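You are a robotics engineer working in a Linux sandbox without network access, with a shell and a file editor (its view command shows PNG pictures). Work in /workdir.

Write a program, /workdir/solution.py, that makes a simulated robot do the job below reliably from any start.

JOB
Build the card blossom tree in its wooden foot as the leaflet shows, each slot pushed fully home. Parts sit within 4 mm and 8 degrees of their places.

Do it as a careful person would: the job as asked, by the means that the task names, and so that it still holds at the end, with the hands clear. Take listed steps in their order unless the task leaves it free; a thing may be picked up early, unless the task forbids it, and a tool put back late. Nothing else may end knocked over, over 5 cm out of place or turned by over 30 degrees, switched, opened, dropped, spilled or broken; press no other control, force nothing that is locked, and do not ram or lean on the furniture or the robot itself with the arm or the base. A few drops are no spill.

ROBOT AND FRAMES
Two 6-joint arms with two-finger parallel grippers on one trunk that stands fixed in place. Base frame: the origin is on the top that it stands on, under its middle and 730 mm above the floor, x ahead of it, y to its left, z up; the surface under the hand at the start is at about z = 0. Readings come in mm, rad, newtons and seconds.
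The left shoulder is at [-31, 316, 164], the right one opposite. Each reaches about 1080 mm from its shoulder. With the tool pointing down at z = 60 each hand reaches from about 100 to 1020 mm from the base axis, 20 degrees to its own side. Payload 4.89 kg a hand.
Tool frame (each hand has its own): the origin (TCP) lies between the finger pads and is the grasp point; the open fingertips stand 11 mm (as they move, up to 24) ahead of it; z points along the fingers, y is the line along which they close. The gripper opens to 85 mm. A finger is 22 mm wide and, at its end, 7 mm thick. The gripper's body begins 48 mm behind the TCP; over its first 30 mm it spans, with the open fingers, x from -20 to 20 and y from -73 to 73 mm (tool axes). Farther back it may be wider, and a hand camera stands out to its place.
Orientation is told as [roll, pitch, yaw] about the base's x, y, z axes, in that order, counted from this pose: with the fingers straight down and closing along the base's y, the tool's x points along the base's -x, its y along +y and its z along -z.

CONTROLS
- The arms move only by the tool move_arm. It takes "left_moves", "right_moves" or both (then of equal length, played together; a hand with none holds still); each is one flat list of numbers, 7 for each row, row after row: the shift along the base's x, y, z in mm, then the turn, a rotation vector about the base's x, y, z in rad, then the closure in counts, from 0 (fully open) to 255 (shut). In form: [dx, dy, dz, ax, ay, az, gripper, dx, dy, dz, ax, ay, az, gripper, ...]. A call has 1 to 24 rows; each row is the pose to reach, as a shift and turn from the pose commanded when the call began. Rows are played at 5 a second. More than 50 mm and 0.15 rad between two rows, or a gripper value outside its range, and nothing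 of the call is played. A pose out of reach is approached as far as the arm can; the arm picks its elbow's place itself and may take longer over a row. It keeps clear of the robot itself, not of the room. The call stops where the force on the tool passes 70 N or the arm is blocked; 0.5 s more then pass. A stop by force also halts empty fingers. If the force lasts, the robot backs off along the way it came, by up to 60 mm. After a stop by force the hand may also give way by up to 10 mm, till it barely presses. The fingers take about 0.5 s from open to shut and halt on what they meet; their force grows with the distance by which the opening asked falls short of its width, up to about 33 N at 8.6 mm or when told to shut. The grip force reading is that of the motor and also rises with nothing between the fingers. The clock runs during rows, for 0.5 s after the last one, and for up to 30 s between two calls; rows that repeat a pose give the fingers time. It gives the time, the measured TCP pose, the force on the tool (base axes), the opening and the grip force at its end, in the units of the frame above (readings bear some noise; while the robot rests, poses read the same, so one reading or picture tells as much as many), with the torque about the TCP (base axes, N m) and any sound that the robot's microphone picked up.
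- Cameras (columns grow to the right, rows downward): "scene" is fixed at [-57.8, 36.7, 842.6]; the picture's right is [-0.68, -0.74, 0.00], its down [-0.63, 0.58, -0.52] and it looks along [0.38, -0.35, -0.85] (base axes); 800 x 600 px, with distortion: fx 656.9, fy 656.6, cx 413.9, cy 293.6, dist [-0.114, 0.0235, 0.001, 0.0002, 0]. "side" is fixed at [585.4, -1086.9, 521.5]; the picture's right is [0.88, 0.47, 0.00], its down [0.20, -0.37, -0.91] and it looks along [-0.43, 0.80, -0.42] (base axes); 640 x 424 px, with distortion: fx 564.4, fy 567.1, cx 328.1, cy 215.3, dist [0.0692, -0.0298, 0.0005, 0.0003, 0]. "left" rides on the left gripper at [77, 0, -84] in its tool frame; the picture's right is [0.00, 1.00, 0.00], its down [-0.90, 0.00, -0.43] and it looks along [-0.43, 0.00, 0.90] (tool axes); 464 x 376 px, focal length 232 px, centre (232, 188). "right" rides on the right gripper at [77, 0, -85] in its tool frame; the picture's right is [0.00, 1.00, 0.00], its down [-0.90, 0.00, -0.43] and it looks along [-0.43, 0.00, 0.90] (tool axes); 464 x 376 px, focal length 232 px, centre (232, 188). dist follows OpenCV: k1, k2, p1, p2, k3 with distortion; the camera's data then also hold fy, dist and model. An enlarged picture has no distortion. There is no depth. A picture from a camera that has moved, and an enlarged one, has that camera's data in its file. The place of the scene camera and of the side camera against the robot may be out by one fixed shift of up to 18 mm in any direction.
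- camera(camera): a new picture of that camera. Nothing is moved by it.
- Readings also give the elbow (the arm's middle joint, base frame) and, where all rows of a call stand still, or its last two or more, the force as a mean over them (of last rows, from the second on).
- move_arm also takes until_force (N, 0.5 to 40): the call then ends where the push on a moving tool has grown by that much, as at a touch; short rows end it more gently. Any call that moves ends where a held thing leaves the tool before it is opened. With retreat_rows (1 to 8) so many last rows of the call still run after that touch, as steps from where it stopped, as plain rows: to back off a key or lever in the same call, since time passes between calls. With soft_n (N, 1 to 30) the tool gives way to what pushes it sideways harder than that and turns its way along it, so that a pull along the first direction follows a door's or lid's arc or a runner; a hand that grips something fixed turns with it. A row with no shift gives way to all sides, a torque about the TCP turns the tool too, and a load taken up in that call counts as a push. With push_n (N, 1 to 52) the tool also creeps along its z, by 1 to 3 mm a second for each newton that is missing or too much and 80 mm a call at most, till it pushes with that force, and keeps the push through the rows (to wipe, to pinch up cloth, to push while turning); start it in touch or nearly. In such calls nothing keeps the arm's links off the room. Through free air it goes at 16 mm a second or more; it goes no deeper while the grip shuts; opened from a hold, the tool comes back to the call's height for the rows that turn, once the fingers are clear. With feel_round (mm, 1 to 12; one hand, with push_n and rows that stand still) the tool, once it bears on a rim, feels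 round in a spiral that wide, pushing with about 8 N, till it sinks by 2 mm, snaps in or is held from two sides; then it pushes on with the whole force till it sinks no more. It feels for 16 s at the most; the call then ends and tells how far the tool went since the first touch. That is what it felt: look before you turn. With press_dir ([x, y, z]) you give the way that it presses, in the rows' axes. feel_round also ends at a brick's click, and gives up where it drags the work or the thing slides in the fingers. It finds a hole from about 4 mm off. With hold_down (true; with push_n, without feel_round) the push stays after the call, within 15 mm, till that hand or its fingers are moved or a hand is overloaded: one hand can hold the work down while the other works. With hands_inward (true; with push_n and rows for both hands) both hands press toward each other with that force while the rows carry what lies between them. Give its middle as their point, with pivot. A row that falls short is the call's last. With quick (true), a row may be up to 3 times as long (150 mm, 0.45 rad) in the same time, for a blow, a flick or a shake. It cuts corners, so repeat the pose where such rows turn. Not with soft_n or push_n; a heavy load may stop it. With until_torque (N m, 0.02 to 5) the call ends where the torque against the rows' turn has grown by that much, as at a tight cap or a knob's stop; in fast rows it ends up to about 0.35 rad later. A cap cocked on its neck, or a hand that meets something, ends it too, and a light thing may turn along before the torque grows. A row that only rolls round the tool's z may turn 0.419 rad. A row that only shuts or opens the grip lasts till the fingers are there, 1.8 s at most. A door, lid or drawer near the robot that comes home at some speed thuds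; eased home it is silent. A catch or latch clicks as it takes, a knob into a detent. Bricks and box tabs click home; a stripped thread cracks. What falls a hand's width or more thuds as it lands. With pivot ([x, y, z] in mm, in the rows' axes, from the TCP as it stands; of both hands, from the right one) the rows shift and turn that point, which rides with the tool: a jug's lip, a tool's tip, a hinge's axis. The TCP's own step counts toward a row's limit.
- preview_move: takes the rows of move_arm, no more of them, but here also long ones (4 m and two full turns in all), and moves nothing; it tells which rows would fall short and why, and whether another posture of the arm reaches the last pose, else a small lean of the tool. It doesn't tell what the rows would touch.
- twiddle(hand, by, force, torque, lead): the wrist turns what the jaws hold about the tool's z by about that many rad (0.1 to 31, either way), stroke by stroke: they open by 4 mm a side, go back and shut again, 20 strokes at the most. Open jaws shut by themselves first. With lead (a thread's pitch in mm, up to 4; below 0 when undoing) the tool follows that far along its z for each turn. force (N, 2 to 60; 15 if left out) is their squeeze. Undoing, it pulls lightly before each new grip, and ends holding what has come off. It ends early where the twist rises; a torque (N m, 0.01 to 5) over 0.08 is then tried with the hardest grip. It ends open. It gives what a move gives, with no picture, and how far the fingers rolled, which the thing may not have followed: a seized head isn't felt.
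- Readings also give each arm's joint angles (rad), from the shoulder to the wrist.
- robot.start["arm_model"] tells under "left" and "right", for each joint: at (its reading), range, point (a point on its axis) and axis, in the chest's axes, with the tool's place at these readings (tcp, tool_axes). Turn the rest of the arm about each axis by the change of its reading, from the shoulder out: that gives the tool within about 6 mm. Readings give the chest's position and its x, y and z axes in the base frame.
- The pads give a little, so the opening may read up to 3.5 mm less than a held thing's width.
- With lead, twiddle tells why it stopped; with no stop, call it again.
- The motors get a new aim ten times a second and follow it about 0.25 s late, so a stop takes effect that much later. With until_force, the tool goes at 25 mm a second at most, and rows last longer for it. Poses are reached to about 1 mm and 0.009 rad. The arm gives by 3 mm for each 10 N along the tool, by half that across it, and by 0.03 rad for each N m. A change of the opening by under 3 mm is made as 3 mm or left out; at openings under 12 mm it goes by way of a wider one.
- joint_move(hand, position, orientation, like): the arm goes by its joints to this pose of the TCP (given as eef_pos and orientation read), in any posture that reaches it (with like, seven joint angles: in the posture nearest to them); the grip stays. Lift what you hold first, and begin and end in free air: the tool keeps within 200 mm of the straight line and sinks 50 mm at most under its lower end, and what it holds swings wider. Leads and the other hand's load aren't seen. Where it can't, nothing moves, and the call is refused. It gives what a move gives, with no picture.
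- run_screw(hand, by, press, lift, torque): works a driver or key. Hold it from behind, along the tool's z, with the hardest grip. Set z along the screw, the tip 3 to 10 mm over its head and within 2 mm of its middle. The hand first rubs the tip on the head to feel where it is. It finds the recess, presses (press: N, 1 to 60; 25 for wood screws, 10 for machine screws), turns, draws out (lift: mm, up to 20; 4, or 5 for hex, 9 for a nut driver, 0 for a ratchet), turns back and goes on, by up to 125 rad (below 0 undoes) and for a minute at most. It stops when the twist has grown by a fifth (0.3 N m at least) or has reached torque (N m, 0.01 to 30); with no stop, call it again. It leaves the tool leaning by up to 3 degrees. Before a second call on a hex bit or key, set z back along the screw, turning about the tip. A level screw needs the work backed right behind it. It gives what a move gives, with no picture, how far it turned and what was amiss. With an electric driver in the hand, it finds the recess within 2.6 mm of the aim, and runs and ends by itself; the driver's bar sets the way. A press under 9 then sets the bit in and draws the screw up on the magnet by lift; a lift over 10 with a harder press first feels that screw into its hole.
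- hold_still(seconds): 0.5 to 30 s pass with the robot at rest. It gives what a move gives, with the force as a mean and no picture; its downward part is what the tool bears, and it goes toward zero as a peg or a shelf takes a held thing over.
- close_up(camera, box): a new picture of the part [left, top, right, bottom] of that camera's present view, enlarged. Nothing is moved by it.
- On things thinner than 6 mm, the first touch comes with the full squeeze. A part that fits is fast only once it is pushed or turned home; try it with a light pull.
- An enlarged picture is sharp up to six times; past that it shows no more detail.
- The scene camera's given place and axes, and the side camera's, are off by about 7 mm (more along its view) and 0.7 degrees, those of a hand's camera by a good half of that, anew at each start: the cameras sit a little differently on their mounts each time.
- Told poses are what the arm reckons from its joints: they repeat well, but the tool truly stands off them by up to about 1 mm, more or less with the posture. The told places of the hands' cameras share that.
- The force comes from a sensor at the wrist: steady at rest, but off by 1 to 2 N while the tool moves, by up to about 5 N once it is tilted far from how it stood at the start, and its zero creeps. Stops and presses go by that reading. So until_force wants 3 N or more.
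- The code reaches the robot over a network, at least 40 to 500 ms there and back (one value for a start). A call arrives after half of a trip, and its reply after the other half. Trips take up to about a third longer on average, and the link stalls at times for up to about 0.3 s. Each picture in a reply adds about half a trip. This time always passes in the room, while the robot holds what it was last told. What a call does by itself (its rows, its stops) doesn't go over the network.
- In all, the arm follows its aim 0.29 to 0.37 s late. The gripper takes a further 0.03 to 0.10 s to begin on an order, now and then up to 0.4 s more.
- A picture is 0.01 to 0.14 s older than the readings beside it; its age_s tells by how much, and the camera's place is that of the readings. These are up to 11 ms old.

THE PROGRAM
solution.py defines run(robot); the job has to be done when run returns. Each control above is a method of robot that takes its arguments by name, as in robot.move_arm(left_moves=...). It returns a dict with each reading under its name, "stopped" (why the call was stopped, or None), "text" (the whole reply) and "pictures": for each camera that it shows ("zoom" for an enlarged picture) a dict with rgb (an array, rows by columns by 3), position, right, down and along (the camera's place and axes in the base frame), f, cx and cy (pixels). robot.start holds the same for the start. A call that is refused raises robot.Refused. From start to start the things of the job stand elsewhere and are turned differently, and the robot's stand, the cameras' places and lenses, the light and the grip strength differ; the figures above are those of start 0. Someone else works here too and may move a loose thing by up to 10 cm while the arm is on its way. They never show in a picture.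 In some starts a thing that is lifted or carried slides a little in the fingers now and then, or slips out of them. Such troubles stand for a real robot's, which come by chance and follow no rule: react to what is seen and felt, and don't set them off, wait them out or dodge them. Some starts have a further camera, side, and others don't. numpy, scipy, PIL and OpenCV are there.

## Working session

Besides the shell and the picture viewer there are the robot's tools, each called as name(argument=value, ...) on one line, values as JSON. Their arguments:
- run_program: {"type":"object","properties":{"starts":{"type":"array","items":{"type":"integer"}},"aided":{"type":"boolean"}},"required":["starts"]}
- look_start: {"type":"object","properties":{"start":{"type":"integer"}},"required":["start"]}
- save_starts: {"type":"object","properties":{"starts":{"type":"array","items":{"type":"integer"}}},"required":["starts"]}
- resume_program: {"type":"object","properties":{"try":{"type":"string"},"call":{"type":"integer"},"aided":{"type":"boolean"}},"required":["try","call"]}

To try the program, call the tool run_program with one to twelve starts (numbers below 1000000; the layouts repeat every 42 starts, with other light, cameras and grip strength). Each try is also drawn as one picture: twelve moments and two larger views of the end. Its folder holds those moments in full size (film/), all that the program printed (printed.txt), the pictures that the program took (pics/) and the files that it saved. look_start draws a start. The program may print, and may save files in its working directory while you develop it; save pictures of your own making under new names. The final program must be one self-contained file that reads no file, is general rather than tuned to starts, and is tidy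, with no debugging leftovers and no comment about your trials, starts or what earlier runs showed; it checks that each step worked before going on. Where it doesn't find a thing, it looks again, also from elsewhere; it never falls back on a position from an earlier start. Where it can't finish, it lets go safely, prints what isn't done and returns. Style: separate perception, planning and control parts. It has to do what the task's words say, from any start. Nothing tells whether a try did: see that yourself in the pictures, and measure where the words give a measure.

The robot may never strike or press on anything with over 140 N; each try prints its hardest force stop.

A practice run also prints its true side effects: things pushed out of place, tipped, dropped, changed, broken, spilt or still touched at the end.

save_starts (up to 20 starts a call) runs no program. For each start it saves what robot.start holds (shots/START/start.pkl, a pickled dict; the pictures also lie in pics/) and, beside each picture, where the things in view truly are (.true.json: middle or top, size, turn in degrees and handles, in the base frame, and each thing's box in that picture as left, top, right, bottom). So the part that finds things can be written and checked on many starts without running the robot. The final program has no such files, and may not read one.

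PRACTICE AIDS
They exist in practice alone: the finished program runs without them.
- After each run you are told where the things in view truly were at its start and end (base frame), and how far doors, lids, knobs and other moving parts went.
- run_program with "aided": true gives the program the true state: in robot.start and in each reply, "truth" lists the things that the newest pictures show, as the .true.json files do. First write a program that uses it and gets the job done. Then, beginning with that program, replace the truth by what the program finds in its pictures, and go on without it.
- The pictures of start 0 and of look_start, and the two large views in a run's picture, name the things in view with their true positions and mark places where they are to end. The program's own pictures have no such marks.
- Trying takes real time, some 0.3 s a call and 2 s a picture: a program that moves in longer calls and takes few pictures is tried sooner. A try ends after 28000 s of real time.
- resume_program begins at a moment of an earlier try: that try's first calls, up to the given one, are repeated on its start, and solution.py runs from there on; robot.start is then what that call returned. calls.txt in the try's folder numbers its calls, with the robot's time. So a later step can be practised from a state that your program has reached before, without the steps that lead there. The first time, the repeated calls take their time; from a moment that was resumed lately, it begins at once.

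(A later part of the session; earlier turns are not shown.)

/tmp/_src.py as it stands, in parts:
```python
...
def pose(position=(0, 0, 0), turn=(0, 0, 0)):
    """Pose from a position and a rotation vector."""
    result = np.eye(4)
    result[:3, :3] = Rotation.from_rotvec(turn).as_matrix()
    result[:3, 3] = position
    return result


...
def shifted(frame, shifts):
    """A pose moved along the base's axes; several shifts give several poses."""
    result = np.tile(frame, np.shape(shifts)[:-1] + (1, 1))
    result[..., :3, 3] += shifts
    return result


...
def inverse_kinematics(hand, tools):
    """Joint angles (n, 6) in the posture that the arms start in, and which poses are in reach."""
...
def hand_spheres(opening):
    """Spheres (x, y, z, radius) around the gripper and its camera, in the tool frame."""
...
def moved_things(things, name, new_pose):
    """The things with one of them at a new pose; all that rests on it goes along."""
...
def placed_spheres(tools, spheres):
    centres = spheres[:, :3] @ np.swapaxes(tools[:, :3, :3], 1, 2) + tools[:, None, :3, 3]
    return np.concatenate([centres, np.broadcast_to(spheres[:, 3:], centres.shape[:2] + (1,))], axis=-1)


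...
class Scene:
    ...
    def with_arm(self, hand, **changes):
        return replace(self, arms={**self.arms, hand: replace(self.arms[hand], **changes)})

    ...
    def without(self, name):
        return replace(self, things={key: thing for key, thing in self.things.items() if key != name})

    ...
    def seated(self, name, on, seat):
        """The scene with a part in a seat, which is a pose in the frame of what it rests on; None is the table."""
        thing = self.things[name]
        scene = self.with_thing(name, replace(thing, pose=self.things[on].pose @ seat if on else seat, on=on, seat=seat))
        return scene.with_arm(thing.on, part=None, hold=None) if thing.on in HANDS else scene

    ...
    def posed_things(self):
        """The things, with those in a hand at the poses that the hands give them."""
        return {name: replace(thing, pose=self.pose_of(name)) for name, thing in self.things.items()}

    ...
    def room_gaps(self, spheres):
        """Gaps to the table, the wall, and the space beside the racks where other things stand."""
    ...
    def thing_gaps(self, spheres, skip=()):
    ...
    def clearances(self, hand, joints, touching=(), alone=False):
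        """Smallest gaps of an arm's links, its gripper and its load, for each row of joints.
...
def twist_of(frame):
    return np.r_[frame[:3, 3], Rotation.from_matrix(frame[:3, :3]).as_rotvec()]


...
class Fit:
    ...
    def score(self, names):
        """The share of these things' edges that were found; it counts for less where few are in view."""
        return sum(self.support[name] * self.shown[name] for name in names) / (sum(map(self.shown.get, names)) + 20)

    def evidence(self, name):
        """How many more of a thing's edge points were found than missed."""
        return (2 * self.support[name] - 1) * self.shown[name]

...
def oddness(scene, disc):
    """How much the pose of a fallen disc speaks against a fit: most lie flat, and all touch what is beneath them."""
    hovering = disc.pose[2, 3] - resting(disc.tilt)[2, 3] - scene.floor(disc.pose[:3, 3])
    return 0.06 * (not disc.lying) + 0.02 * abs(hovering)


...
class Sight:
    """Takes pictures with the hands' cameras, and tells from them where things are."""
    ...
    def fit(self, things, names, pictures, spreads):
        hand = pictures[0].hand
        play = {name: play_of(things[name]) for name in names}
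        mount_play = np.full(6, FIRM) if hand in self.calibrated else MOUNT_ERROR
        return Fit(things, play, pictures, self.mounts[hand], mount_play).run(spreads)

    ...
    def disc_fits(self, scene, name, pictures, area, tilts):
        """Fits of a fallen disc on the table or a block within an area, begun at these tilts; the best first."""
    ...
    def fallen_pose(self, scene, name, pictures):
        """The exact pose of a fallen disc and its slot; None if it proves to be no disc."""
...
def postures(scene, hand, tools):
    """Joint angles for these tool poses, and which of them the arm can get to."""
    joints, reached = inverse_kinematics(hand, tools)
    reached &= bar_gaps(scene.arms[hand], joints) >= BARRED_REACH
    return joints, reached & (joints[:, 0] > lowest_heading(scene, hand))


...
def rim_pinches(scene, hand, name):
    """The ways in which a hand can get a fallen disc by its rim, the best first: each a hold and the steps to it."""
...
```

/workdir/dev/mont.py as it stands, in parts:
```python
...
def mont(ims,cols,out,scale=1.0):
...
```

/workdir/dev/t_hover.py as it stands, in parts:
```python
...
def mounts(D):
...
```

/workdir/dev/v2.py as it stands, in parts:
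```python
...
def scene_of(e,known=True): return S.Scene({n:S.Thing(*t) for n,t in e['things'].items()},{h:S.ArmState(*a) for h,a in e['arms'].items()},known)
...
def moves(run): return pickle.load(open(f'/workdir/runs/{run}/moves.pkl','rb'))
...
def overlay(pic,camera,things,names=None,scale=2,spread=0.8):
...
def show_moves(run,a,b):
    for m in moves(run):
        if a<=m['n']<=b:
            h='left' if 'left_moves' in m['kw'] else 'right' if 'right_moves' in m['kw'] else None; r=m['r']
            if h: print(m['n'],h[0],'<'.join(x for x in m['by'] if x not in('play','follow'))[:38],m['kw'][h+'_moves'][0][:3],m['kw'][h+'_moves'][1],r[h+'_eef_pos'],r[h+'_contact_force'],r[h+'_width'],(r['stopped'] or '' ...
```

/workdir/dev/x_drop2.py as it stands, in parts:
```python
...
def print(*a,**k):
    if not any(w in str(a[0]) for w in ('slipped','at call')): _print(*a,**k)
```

View /tmp/a.png

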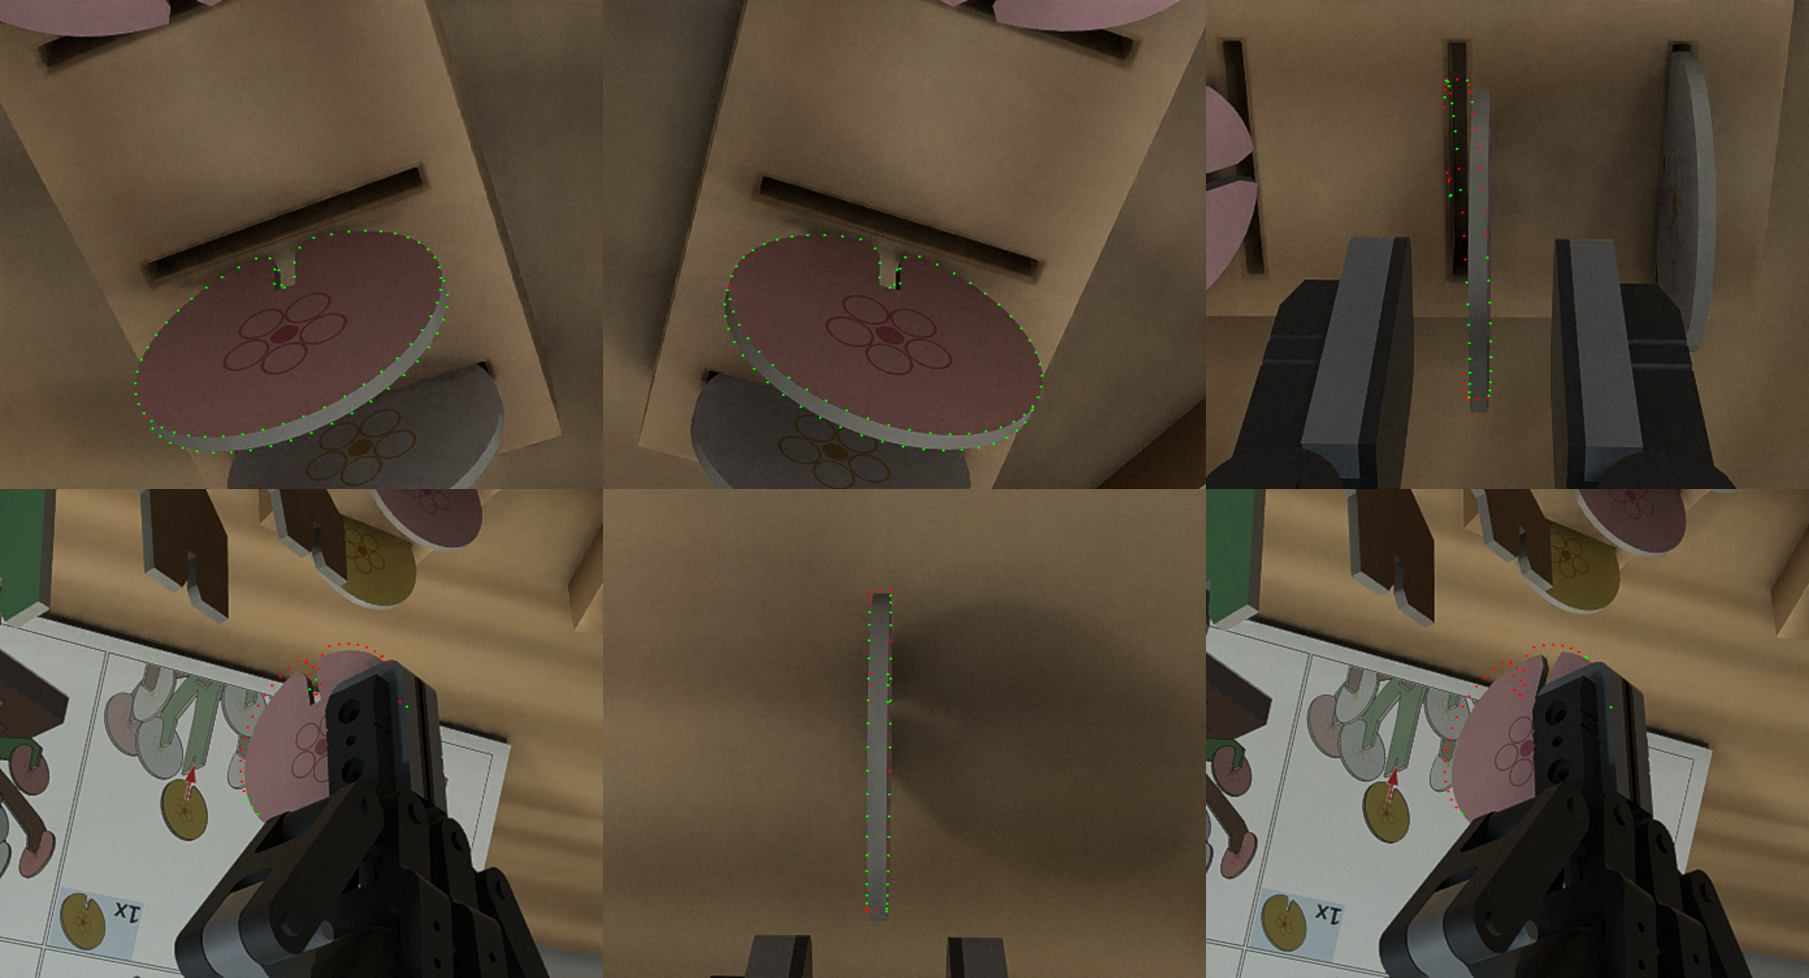

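```bash
cd /workdir/dev; ./py <<'E'
for run,n0,name in (('040_start32',300,'disc 3 of rack4'),('040_start9',230,'disc 2 of rack4'),('040_start30',230,'disc 3 of rack4')):
    L=log(run); e=[e for e in L if e['n']<n0 and 'examine' in e['by']][1]
    # pose after examination: from next sweep's examine scene is goal; so refit
    es=[x for x in L if 'seek' in x['by'] and 'examine' in x['by']][:2]
    sc=scene_of(es[0]); P=[pic(run,x) for x in es]
    si=S.Sight(None); si.mounts['left']=es[0]['mount']; si.calibrated={'left'}
    f=si.fallen_pose(sc,name,P); sc=sc.seated(name,None,f)
    sc=sc.with_arm('left',joints=S.REST).with_arm('right',joints=S.REST)
    print(run,f[:3,3],np.degrees(sc.things[name].tilt),'spin',np.degrees(np.arctan2(f[2,0],f[2,2])))
    sc=S.replace(sc,least_room=S.TIGHT_ROOM)
    for hand in S.HANDS:
        print(hand,len(S.rim_pinches(sc,hand,name)))
        rows=[]
        for g in S.LEANING_PINCHES:
            tools=S.shifted(f@g.tool,np.outer((0,20,35,50,65),S.UP)); j,ok=S.postures(sc,hand,tools)
            if ok.all():
                s2=sc.with_arm(hand,opening=58.); c=np.array(s2.clearances(hand,j,alone=True)).min(1)
                gr=S.placed_spheres(tools,S.hand_spheres(58.))
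                rows.append((c[1],c[0],s2.room_gaps(gr).min(),s2.thing_gaps(gr,[name]).min(),s2.thing_gaps(gr).min(),g.cost))
        print(len(rows)); print(np.array(sorted(rows,reverse=True)[:4]).round(1))
E
./py <<'E'
show_moves('040_start21',440,477)
L=log('040_start21'); e=L[-1]; print(e['n'],{n:(t[1][:3,3].round(),t[2]) for n,t in e['things'].items() if 'rack4' in n})
E
```

```text
040_start32 [362.99  43.01  38.45] 37.83911914202623 spin -0.6491356995745441
left 0
96
[[-1.1  9.4  1.3 -1.1 -1.1  1.7]
 [-2.4 44.1 -2.4 -0.3 -0.3  3.4]
 [-2.4 44.1 -2.4 -0.3 -0.3  3.4]
 [-3.5 60.   4.8 -3.5 -3.5  4.4]]
right 0
94
[[ -1.1 -24.8   1.3  -1.1  -1.1   1.7]
 [ -2.4  44.1  -2.4  -0.3  -0.3   3.4]
 [ -2.4  44.1  -2.4  -0.3  -0.3   3.4]
 [ -3.5  50.7   4.8  -3.5  -3.5   4.4]]
040_start9 [305.57 163.56  45.16] 38.13517551741409 spin 2.749428782337329
left 2
93
[[ 0.5 60.   9.   0.5  0.5  5.4]
 [ 0.5 60.   9.   0.5  0.5  5.4]
 [ 0.  54.3  0.   3.5  3.3  4.4]
 [ 0.  54.3  0.   3.5  3.3  4.4]]
right 0
97
[[ 0.5 -5.4  9.   0.5  0.5  5.4]
 [ 0.5 -5.4  9.   0.5  0.5  5.4]
 [ 0.  20.3  0.   3.5  3.3  4.4]
 [ 0.  20.3  0.   3.5  3.3  4.4]]
040_start30 [347.93 248.86  42.79] 37.218845779758325 spin -4.151772003302537
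left 4
26
[[ 3.5 42.8  4.2  5.2  3.5  3.4]
 [ 1.5 59.1 13.2  1.5  1.5  4.4]
 [ 1.5 18.   3.3  1.5  1.5  3.7]
 [ 1.5 18.   3.3  1.5  1.5  3.7]]
right 6
97
[[ 3.5 42.8  4.2  5.2  3.5  3.4]
 [ 3.5 42.8  4.2  5.2  3.5  3.4]
 [ 1.5 25.8  3.3  1.5  1.5  3.7]
 [ 1.5 25.8  3.3  1.5  1.5  3.7]]
441 r send<travel<withdrawn<rest [-99.88, -150.55, 346.55] 11 [156.5, -203.2, 651.6] [-0.7, 0.2, -0.4] 16.8 
443 r send<travel<withdrawn<rest [-310.99, -115.48, -0.05] 13 [-153.6, -318.6, 651.2] [-0.8, 0.3, -0.6] 16.8 
445 l send<travel<visit<lay_down [0.0, 0.0, 50.0] 4 [114.4, -29.6, 260.7] [1.3, -0.5, -0.5] 2.4 
447 l send<travel<visit<lay_down [97.97, -277.91, -13.51] 17 [212.6, -307.5, 247.3] [1.5, 0.0, 0.2] 2.4 
449 l send<travel<visit<lay_down [49.66, -181.31, -174.16] 17 [262.4, -489.1, 72.7] [1.4, 0.1, -0.4] 2.4 
451 l send<shift<lay_down<next_steps<build [-0.0, -0.0, -60.0] 21 [262.7, -489.1, 43.5] [1.3, -0.3, 1.5] 2.4 stopped in row 14 (left hand):
452 l send<open<release<let_go<lay_down [0.0, 0.0, 0.0] 2 [262.7, -489.1, 43.5] [1.2, 0.0, 0.4] 16.8 
453 l send<shift<go_to_height<let_go<lay_dow [0.0, 0.0, 89.64] 10 [261.8, -488.3, 132.8] [1.1, 0.0, -0.3] 16.8 
454 l send<shift<go_to_height<rise<back_off [0.0, 0.0, 0.0] 1 [261.8, -488.3, 132.7] [1.2, -0.2, -0.3] 16.8 
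455 l send<shift<go_to_height<rise<back_off [0.0, 0.0, 0.0] 1 [261.8, -488.2, 132.7] [1.2, -0.1, -0.2] 16.8 
456 l send<shift<go_to_height<rise<back_off [0.0, 0.0, 0.0] 1 [261.8, -488.3, 132.7] [1.0, -0.1, -0.1] 16.8 
457 l send<shift<go_to_height<rise<back_off [0.0, 0.0, 0.0] 1 [261.8, -488.3, 132.7] [1.2, 0.1, -0.2] 16.8 
458 l send<shift<go_to_height<rise<back_off [0.0, 0.0, 0.0] 1 [261.8, -488.2, 132.7] [1.1, -0.2, -0.4] 16.8 
459 l send<shift<go_to_height<rise<back_off [0.0, 0.0, 0.0] 1 [261.8, -488.3, 132.7] [1.2, -0.3, -0.3] 16.8 
460 l send<shift<go_to_height<rise<back_off [0.0, 0.0, 0.0] 1 [261.8, -488.3, 132.7] [1.2, -0.1, 0.0] 16.8 
461 l send<shift<go_to_height<rise<back_off [0.0, 0.0, 0.0] 1 [261.8, -488.3, 132.7] [1.4, -0.1, 0.0] 16.8 
462 l send<shift<go_to_height<rise<back_off [0.0, 0.0, 0.0] 1 [261.8, -488.2, 132.7] [1.3, -0.1, 0.1] 16.8 
463 l send<shift<go_to_height<rise<back_off [0.0, 0.0, 0.0] 1 [261.8, -488.2, 132.7] [1.4, -0.1, -0.1] 16.8 
464 l send<shift<go_to_height<rise<back_off [0.0, 0.0, 0.0] 1 [261.8, -488.2, 132.7] [1.4, 0.0, -0.2] 16.8 
465 l send<shift<go_to_height<rise<back_off [0.0, 0.0, 0.0] 1 [261.8, -488.2, 132.7] [1.5, -0.2, 0.0] 16.8 
466 l send<shift<go_to_height<rise<back_off [0.0, 0.0, 0.0] 1 [261.8, -488.3, 132.7] [1.4, -0.2, -0.1] 16.8 
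467 l send<shift<go_to_height<rise<back_off [0.0, 0.0, 0.0] 1 [261.8, -488.2, 132.7] [1.2, -0.2, -0.2] 16.8 
468 l send<shift<go_to_height<rise<back_off [0.0, 0.0, 0.0] 1 [261.8, -488.3, 132.7] [1.4, 0.0, -0.3] 16.8 
469 l send<shift<go_to_height<rise<back_off [0.0, 0.0, 0.0] 1 [261.8, -488.3, 132.7] [1.2, -0.3, -0.2] 16.8 
470 l send<shift<go_to_height<rise<back_off [0.0, 0.0, 0.0] 1 [261.8, -488.3, 132.7] [1.1, 0.0, -0.3] 16.8 
471 l send<shift<go_to_height<rise<back_off [0.0, 0.0, 0.0] 1 [261.8, -488.3, 132.7] [1.3, 0.1, -0.1] 16.8 
472 l send<shift<go_to_height<rise<back_off [0.0, 0.0, 0.0] 1 [261.8, -488.2, 132.7] [1.4, -0.2, -0.2] 16.8 
473 l send<shift<go_to_height<rise<back_off [0.0, 0.0, 0.0] 1 [261.8, -488.3, 132.7] [1.3, 0.0, -0.2] 16.8 
474 l send<shift<go_to_height<rise<back_off [0.0, 0.0, 0.0] 1 [261.8, -488.3, 132.7] [1.2, -0.3, -0.3] 16.8 
475 l send<shift<go_to_height<rise<back_off [0.0, 0.0, 0.0] 1 [261.8, -488.3, 132.7] [1.3, -0.1, -0.4] 16.8 
476 l send<shift<go_to_height<rise<back_off [0.0, 0.0, 0.0] 1 [261.8, -488.2, 132.7] [1.3, -0.1, -0.3] 16.8 
477 l send<shift<go_to_height<rise<back_off [0.0, 0.0, 0.0] 1 [261.8, -488.3, 132.7] [1.4, -0.2, -0.3] 16.8 
439 {'rack4': (array([231., 213.,   0.]), None), 'disc 1 of rack4': (array([184., 180.,  35.]), 'rack4'), 'disc 2 of rack4': (array([112., -47., 194.]), 'left'), 'disc 3 of rack4': (array([321., -72., 137.]), 'short'), 'disc 4 of rack4': (array([278., 246.,  35.]), 'rack4')}
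```

```bash
cd /workdir/dev; sed -n 1,188p src/60_paths.py; sed -n 211,230p src/60_paths.py; ./py <<'E'
L=log('040_start21'); sc=scene_of(L[-1]); M={m['n']:m for m in moves('040_start21')}
def tool(r,h): return S.pose(r[h+'_eef_pos'],S.Rotation.from_euler('xyz',r[h+'_orientation']).as_rotvec())@S.TOOL_DOWN
sc=sc.with_arm('left',part=None,hold=None,opening=17.).without('disc 2 of rack4')
for n in (449,451,453):
    r=M[n]['r']; j,ok=S.inverse_kinematics('left',tool(r,'left')); s=sc.with_arm('right',joints=S.inverse_kinematics('right',tool(r,'right'))[0][0])
    print(n,j[0],ok,np.array(s.clearances('left',j)).T)
E
```

```text
# ======================================================================================
# Planning: paths through free air
# ======================================================================================

TRAVEL_ROOM = 22.0
LOAD_ROOM = 40.0
ROUTE_ROOM = np.array([[TRAVEL_ROOM], [TRAVEL_ROOM], [LOAD_ROOM]])
BARRED_REACH = 70.0
ROWS_PER_CALL = 23
JOINT_LEVERS = np.array([600.0, 700.0, 600.0, 400.0, 300.0, 150.0])


def joint_distance(a, b):
    """Roughly how far the hand travels between two sets of joint angles."""
    return np.linalg.norm((a - b) * JOINT_LEVERS, axis=-1)


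def joint_line(a, b, step):
    return np.linspace(a, b, int(joint_distance(a, b) / step) + 2)


def bar_gaps(arm, joints):
    """How far each row of joints lies from the nearest barred posture, up to BARRED_REACH."""
    return joint_distance(joints[:, None], np.reshape(arm.barred, (-1, 6))).min(1, initial=BARRED_REACH)


def held_parts(scene):
    return [arm.part for arm in scene.arms.values() if arm.part]


def shoulder_gaps(scene, hand, headings):
    """Gaps between the things on the table and the shoulder of an upright arm that swings round."""
    joints = np.c_[headings, np.tile(REST[1:], (len(headings), 1))]
    return scene.thing_gaps(padded(link_spheres(hand, joints))[:, UPPER_LINKS], held_parts(scene)).min(1)


def find_route(scene, hand, goal):
    """Joint angles of the corners of a free path to the goal, or None."""
    arm = scene.arms[hand]
    ends = np.array([arm.joints, goal])
    end_tools = forward_kinematics(hand, ends)
    end_gaps = np.array(scene.clearances(hand, ends)) - 1
    if end_gaps[:, 1].min() < 0:
        return None
    end_gaps[0] = np.minimum(end_gaps[0], shoulder_gaps(scene, hand, np.linspace(*ends[:, 0], 60)).min() - 1)
    least_heading = JOINT_LOW[0] if scene.known else ends[:, 0].min() - 0.01

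    def free(joints, room):
        """The room asked for grows from what there is at both ends; a load gets more, as it may have slid."""
        tcp = forward_kinematics(hand, joints)[:, None, :3, 3]
        growth = np.array([0, 0.06, 0.06])[:, None, None] * np.linalg.norm(tcp - end_tools[:, :3, 3], axis=-1)
        wanted = np.minimum((end_gaps[:, None, :] + growth).min(-1), room)
        roomy = (np.array(scene.clearances(hand, joints)) >= wanted).all(0)
        from_ends = joint_distance(joints[:, None], ends)
        roomy &= bar_gaps(arm, joints) + 1 >= (bar_gaps(arm, ends) + 0.3 * from_ends).min(1, initial=BARRED_REACH)
        return roomy & (well_posed(joints) | (from_ends[:, 0] < 30)) & (joints[:, 0] >= least_heading)

    raised = [shifted(tool, np.outer((50, 120, 220, 350), UP)) for tool in end_tools]
    raised, reached = inverse_kinematics(hand, np.concatenate(raised))
    drawn_in = [np.r_[end[0], REST[1:5], end[5]] for end in ends]
    helpers = np.concatenate([raised[reached], drawn_in])
    random = np.random.default_rng(0)
    nodes, verdicts = ends, {}
    for spread, share in ((0.15, 1.0), (0.3, 1.0), (0.5, 0.7), (0.7, 0.45)):
        nodes = np.concatenate([nodes, helpers[free(helpers, share * ROUTE_ROOM)]])
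        route = shortest_route(nodes, verdicts, lambda a, b: free(joint_line(a, b, 14.0), share * ROUTE_ROOM).all())
        if route is not None:
            return route
        verdicts = {edge: True for edge, verdict in verdicts.items() if verdict}
        helpers = nodes[random.integers(len(nodes), size=30)] + random.normal(0, spread, (30, 6))
    return None


def shortest_route(nodes, verdicts, passable):
    """Shortest way from node 0 to node 1. Only edges of promising routes are checked."""
    lengths = joint_distance(nodes[:, None], nodes) + 100
    for _ in range(150):
        for (a, b), verdict in verdicts.items():
            if not verdict:
                lengths[a, b] = lengths[b, a] = np.inf
        distances, previous = dijkstra(lengths, indices=1, return_predecessors=True)
        if np.isinf(distances[0]):
            return None
        route = [0]
        while route[-1] != 1:
            route.append(previous[route[-1]])
        for edge in zip(route, route[1:]):
            if edge not in verdicts:
                verdicts[edge] = passable(nodes[edge[0]], nodes[edge[1]])
            if not verdicts[edge]:
                break
        else:
            return nodes[route]
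    return None


def route_legs(scene, hand, route):
    """A route as legs of tool poses at even times: slower where it is tight, and eased at both ends."""
    for a, b in zip(route, route[1:]):
        joints = joint_line(a, b, 10.0)
        tools = forward_kinematics(hand, joints)
        stride = np.clip(1.6 * np.min(scene.clearances(hand, joints)[1:], axis=0), 18, 46)[1:]
        shifts, turns = np.array([gap(*pair) for pair in zip(tools, tools[1:])]).T
        swings = np.abs(joints[1] - joints[0]).max()
        times = np.r_[0, np.cumsum(np.maximum(np.maximum(shifts / stride, turns / 0.125), swings / 0.15))]
        legs = int(times[-1] / (ROWS_PER_CALL - 3)) + 1
        count = int(times[-1] / legs) + 3
        speeds = np.minimum(1, 0.36 * np.minimum(np.arange(count) + 1, count - np.arange(count)))
        for leg in range(legs):
            moments = (leg + np.cumsum(speeds) / speeds.sum()) * times[-1] / legs
            shares = np.interp(moments, times, np.linspace(0, 1, len(times)))
            yield forward_kinematics(hand, a + np.outer(shares, b - a))


@functools.lru_cache(maxsize=None)
def lowest_heading(scene, hand):
    """How far an arm can swing outward from rest before its shoulder meets something."""
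    headings = np.linspace(REST[0], JOINT_LOW[0], 120)
    blocked = shoulder_gaps(scene, hand, headings) < scene.least_room[0]
    return headings[np.argmax(blocked)] if blocked.any() else JOINT_LOW[0]


def postures(scene, hand, tools):
    """Joint angles for these tool poses, and which of them the arm can get to."""
    joints, reached = inverse_kinematics(hand, tools)
    reached &= bar_gaps(scene.arms[hand], joints) >= BARRED_REACH
    return joints, reached & (joints[:, 0] > lowest_heading(scene, hand))


def roomy_poses(scene, hand, tools):
    """Those of these tool poses at which a hand can stand with room around it."""
    joints, good = postures(scene, hand, tools)
    if good.any():
        links, *others = scene.clearances(hand, joints[good])
        good[good] = (links > scene.least_room[0] + 2) & (np.min(others, axis=0) > TRAVEL_ROOM)
    return np.reshape(tools, (-1, 4, 4))[good]


# ======================================================================================
# Planning: where to look from
# ======================================================================================

CLEAR_OF_FINGERS = 0.3
SURVEY_ROUNDS = [
    [((290, 60, 0), 520, -0.3, 0.1), ((320, -150, 0), 560, -0.5, 0.25), ((280, -480, 0), 630, -1.8, 0.58),
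     ((260, -150, 0), 580, -2.7, 0.2)],
    [((250, 120, 0), 500, 1.6, 0.3), ((480, -220, 0), 560, -0.6, 0.45), ((250, -520, 0), 640, -1.5, 0.62),
     ((150, -150, 0), 520, 3.0, 0.4)]]


def viewing_tool(target, distance, azimuth, slope):
    """Tool pose whose camera sees the target, clear of the fingers, along an azimuth and a slope from straight down."""
    camera = level_pose(target[0], target[1], azimuth, target[2]) @ pose(turn=(0, -slope, 0))
    camera = camera @ np.array([[0, 1, 0, 0], [1, 0, 0, 0], [0, 0, -1, distance], [0, 0, 0, 1]])
    return camera @ pose(turn=(-CLEAR_OF_FINGERS, 0, 0)) @ inverse(CAMERA_MOUNT)


def views_around(scene, hand, target, distances, slope):
    """Tool poses that see the target from up to six sides, at the first of the distances that leaves room."""
    views = []
    for side, azimuth in enumerate(np.radians(np.arange(-150, 151, 60))):
        choices = [viewing_tool(target, distance, azimuth + aside, slope)
                   for aside in (0, 0.35, -0.35) for distance in distances[side % len(distances)]]
        views += list(roomy_poses(scene, hand, choices)[:1])
    return sorted(views, key=lambda tool: inverse_kinematics(hand, tool)[0][0, 5])


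def in_view(tools, points):
    """Whether points lie well within the picture of the hand's camera; one of the two may be many."""
    cameras = tools @ CAMERA_MOUNT
    local = ((points - cameras[..., :3, 3])[:, None, :] @ cameras[..., :3, :3])[:, 0]
    return (np.abs(local[:, :2]) * CAMERA_FOCAL < 0.42 * CAMERA_SIZE * local[:, 2:]).all(1)


def share_seen(scene, viewer, tool, points, target):
    """The share of these points that a hand's camera sees from a tool pose, past the robot and all things but one."""
    own_links = link_spheres(viewer, inverse_kinematics(viewer, tool)[0])[0, MAIN_LINKS]
    robot = np.r_[scene.arm_spheres(OTHER[viewer], shell_only=True), own_links, pedestal_spheres(viewer), MAST_SPHERES]
    eye = (tool @ CAMERA_MOUNT)[:3, 3]
    hidden = ~in_view(tool, points) | spheres_hide(robot, eye, points)
    for name, thing in scene.things.items():
        if name != target and thing.on not in HANDS:
            hidden |= thing.shape.hides(apply(inverse(thing.pose), eye), apply(inverse(thing.pose), points), 1.0)
    return 1 - hidden.mean()


    rated = sorted(((merit(tool), tool) for tool in roomy_poses(scene, viewer, choices)), key=lambda pair: -pair[0])
    return [tool for value, tool in rated if value > 0.15]


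def showing_poses(scene, hand, root):
    """Roomy tool poses, high over a thing, at which the other hand can see the part that this one holds."""
    arm = scene.arms[hand]
    x, y = scene.things[root].pose[:2, 3]
    turns = yaw_of(scene.pose_of(arm.part)) + np.array([0, 1, -1, 2, -2]) * np.pi / 4
    places = itertools.product(turns, (300, 380), (0, 130, -130), (0, 100))
    tools = [level_pose(x + ahead, y + aside, yaw, z) @ inverse(arm.hold) for yaw, z, aside, ahead in places]
    for tool in roomy_poses(scene, hand, tools)[::2]:
        if views_of_load(scene.with_arm(hand, joints=inverse_kinematics(hand, tool)[0][0]), OTHER[hand], root):
            yield tool
449 [ 1.18  1.24  0.33  1.67  1.45 -0.91] [ True] [[18.47 48.11 60.  ]]
451 [ 1.17  1.25  0.39  1.74  1.45 -0.91] [ True] [[11.29 18.91 60.  ]]
453 [ 1.18  1.31  0.03  1.44  1.45 -0.91] [False] [[ 9.29 59.3  60.  ]]
```

```bash
cd /workdir/dev; ./py <<'E'
ims=[]
for run,name in (('040_start9','disc 2 of rack4'),('040_start30','disc 3 of rack4'),('040_start3','disc 3 of rack4')):
    L=log(run)
    es=[x for x in L if 'seek' in x['by'] and 'examine' in x['by']]
    es=es[:2] if run!='040_start3' else es[2:4]
    sc=scene_of(es[0]); P=[pic(run,x) for x in es]
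    si=S.Sight(None); si.mounts['left']=es[0]['mount']; si.calibrated={'left'}
    spot=sc.things[name].pose[:2,3]
    fits=si.disc_fits(sc,name,P,(spot-24,spot+25),np.linspace(0,np.pi/2,7))
    for f in fits[:5]: print(run,f.things[name].pose[:3,3].round(1),round(np.degrees(f.things[name].tilt)),round(f.score([name]),2),round(S.oddness(sc,f.things[name]),2))
    f=si.fallen_pose(sc,name,P); sc=sc.seated(name,None,f)
    for p in P: ims.append(overlay(p,p.told@es[0]['mount'],sc.posed_things(),[name],scale=1.3))
mont([ims[i] for i in (0,2,4,1,3,5)],3,'/tmp/a.png',1)
E
```

```text
040_start9 [307.1 164.2  45.7] 44 0.68 0.13
040_start9 [306.1 163.9  44.9] 39 0.69 0.14
040_start9 [305.4 162.5  43.2] 33 0.68 0.15
040_start9 [305.  162.4  43.2] 40 0.6 0.1
040_start9 [360.4 160.3  48.8] 87 0.54 0.06
040_start30 [345.4 248.1  38.6] 34 0.7 0.07
040_start30 [347.5 249.3  42.5] 37 0.69 0.1
040_start30 [344.2 248.   39. ] 36 0.63 0.08
040_start30 [346.8 248.8  40.3] 30 0.65 0.11
040_start30 [295.3 261.   48.9] 86 0.6 0.06
040_start3 [ 308.5 -245.8   25. ] 82 0.51 0.06
040_start3 [ 308.6 -245.9   25. ] 82 0.5 0.06
040_start3 [ 315.3 -248.9   25.6] 71 0.51 0.09
040_start3 [ 321.7 -250.9   24.4] 61 0.43 0.1
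040_start3 [ 336.6 -246.2   25. ] 89 0.32 0.06
```

View /tmp/a.png

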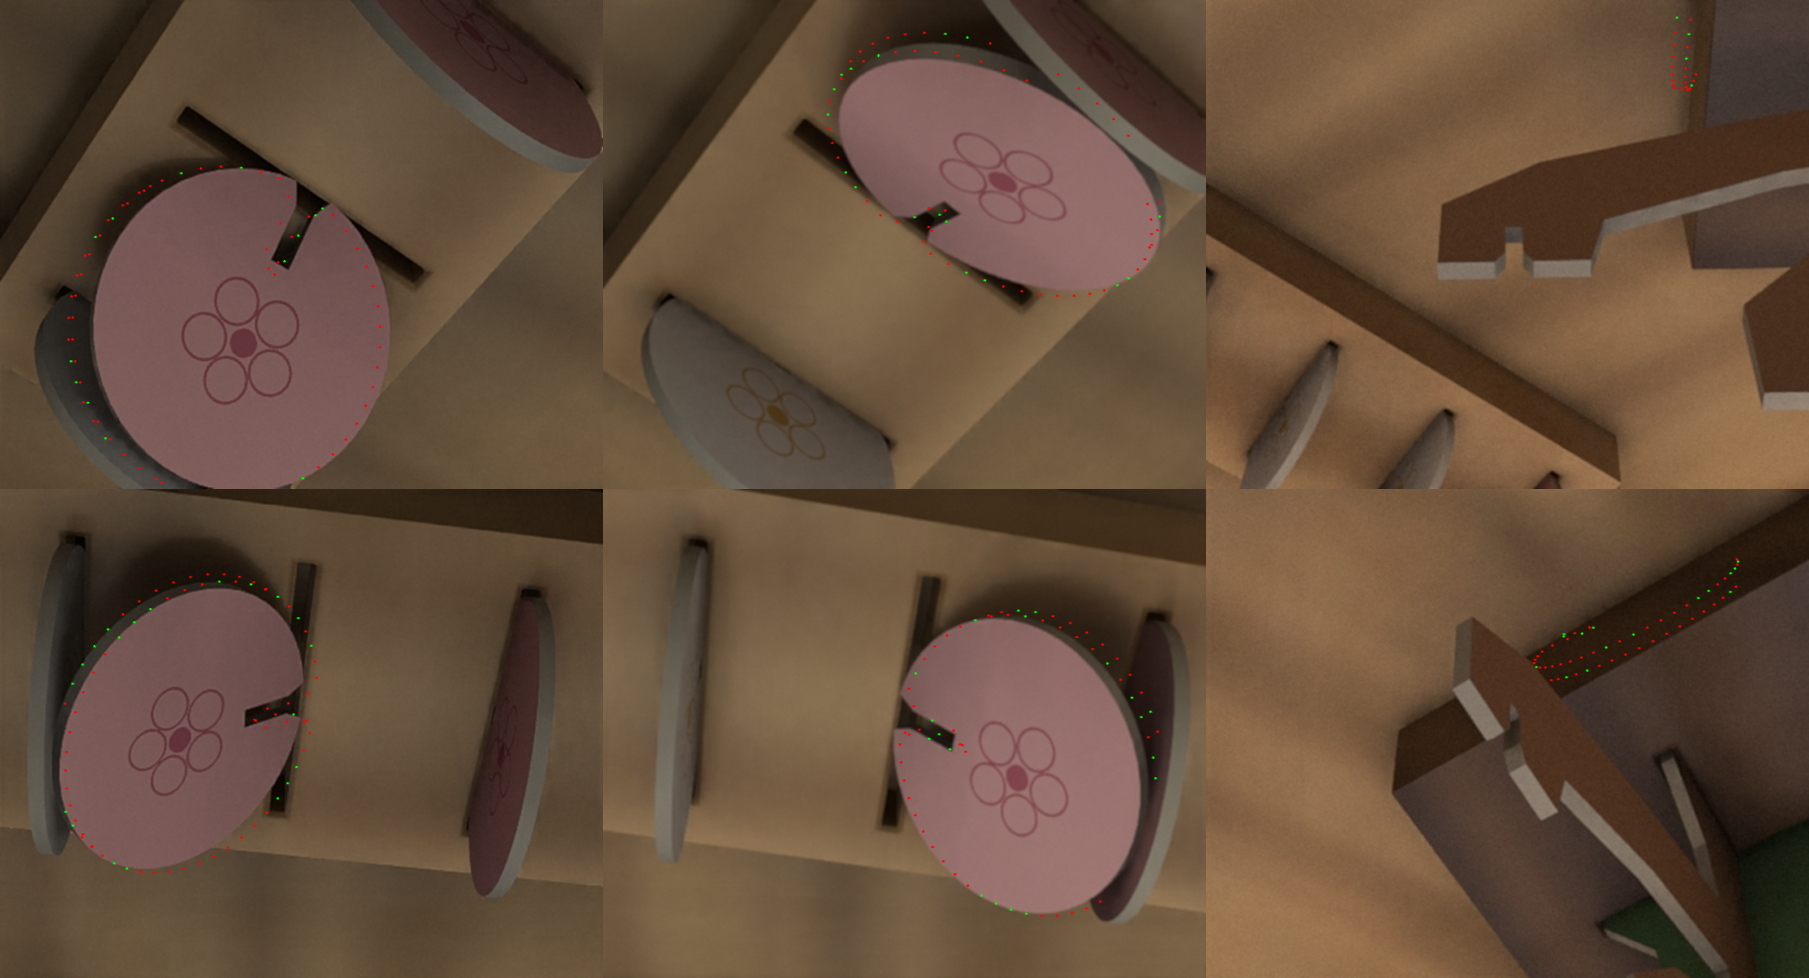

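```bash
cd /workdir/dev; ./py <<'E'
for run,name in (('040_start9','disc 2 of rack4'),('040_start30','disc 3 of rack4')):
    L=log(run)
    es=[x for x in L if 'seek' in x['by'] and 'examine' in x['by']][:2]
    sc=scene_of(es[0]); P=[pic(run,x) for x in es]
    si=S.Sight(None); si.mounts['left']=es[0]['mount']; si.calibrated={'left'}
    spot=sc.things[name].pose[:2,3]
    fits=si.disc_fits(sc,name,P,(spot-24,spot+25),np.linspace(0,np.pi/2,7))
    def sh(f): print(f.things[name].pose[:3,3].round(1),round(np.degrees(f.things[name].tilt)),round(f.score([name]),2),round(f.evidence(name)),[(S.twist_of(s)/S.CAMERA_SLACK).round(1) for s in f.slack])
    for f in fits[:5]: sh(f)
    fr=fits[0].things[name].pose
    F=[si.fit(S.moved_things(fits[0].things,name,fr@S.pose(turn=(0,sp,0))),[name],P,S.FROM_NEAR) for sp in np.arange(24)*np.pi/12]
    print(' fine')
    for f in sorted(F,key=lambda f:-f.evidence(name))[:3]: sh(f)
E
```

```text
[307.1 164.2  45.7] 44 0.68 84 [array([-2.4, -0. ,  0.3,  0.2, -2.1, -1.6]), array([ 4.8, -0.5,  3.9,  0.5,  2. , -2. ])]
[306.1 163.9  44.9] 39 0.69 86 [array([-1.7, -0.2,  1.6,  0.1, -1.5, -1.7]), array([ 3.4,  0.7,  1. , -0.2,  2.7, -0.6])]
[305.4 162.5  43.2] 33 0.68 79 [array([-0.4, -0.6,  3.3,  0.2, -0.4, -1.2]), array([ 2.7,  1.2, -1.9, -0.8,  3.2,  0.9])]
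[305.  162.4  43.2] 40 0.6 52 [array([-0.4, -0.3,  3.2, -0.5, -0.8, -0.3]), array([ 2.6,  0.8, -2. , -0.9,  1.6, -0.9])]
[360.4 160.3  48.8] 87 0.54 27 [array([-6.5,  5.4,  1.8, -4.1, -3.3, -2.6]), array([ 7.1,  4.9, -0.4, -3.8,  3.6,  2.5])]
 fine
[305.6 163.6  45.2] 38 0.59 49 [array([-1.9,  0.5,  1.2, -0.8, -1.8, -0.4]), array([ 2.1,  1. ,  0.4, -1. ,  1.9,  0.4])]
[305.4 163.3  44.7] 38 0.58 46 [array([-1.7,  0.4,  1.5, -0.7, -1.6, -0.4]), array([ 2.1,  1.1, -0. , -1. ,  1.9,  0.4])]
[305.4 163.1  44.4] 38 0.57 45 [array([-1.3,  0.2,  2.4, -0.6, -1.3, -0.5]), array([ 2.3,  1.2, -1. , -1.1,  2. ,  0.6])]
[345.4 248.1  38.6] 34 0.7 84 [array([-2.5,  0.7,  1.3, -2.1, -2.7, -0.7]), array([-2.3, -1.6,  2.6,  1.3, -2. , -0.7])]
[347.5 249.3  42.5] 37 0.69 79 [array([-2.4,  1. ,  1.1,  0. , -2.3,  0.3]), array([ 0.8, -0.2,  1.6,  0.5,  0.8,  1.5])]
[344.2 248.   39. ] 36 0.63 64 [array([-3.6,  1.8,  2.3, -3.4, -3.2,  0.5]), array([-4.4, -0.9,  6.7,  0.4, -3.2, -1.8])]
[346.8 248.8  40.3] 30 0.65 64 [array([-2.6,  0.9, -2.3, -3.8, -2.4, -1.4]), array([-1.5, -0.6,  4.2,  0.3, -1. , -1.6])]
[295.3 261.   48.9] 86 0.6 41 [array([-4.1,  0.6, -1.5,  0.3, -3.1, -0.3]), array([ 1.7,  3.9,  1.6, -3.5,  1.4,  0.1])]
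 fine
[347.9 248.9  42.8] 37 0.63 60 [array([-1.2,  0.7,  1.4, -0.7, -1.1, -0.4]), array([ 1.8,  0.6,  0.1, -0.7,  1.4,  0.4])]
[348.  249.3  43.1] 37 0.62 60 [array([-1.7,  0.8,  1.5, -0.6, -1.2, -0.4]), array([ 2.1,  0.6,  0.3, -0.6,  1.4,  0.3])]
[348.  249.1  43.2] 37 0.63 60 [array([-1.5,  0.8,  1.5, -0.7, -1.2, -0.4]), array([ 2.1,  0.7,  0.2, -0.8,  1.5,  0.4])]
```

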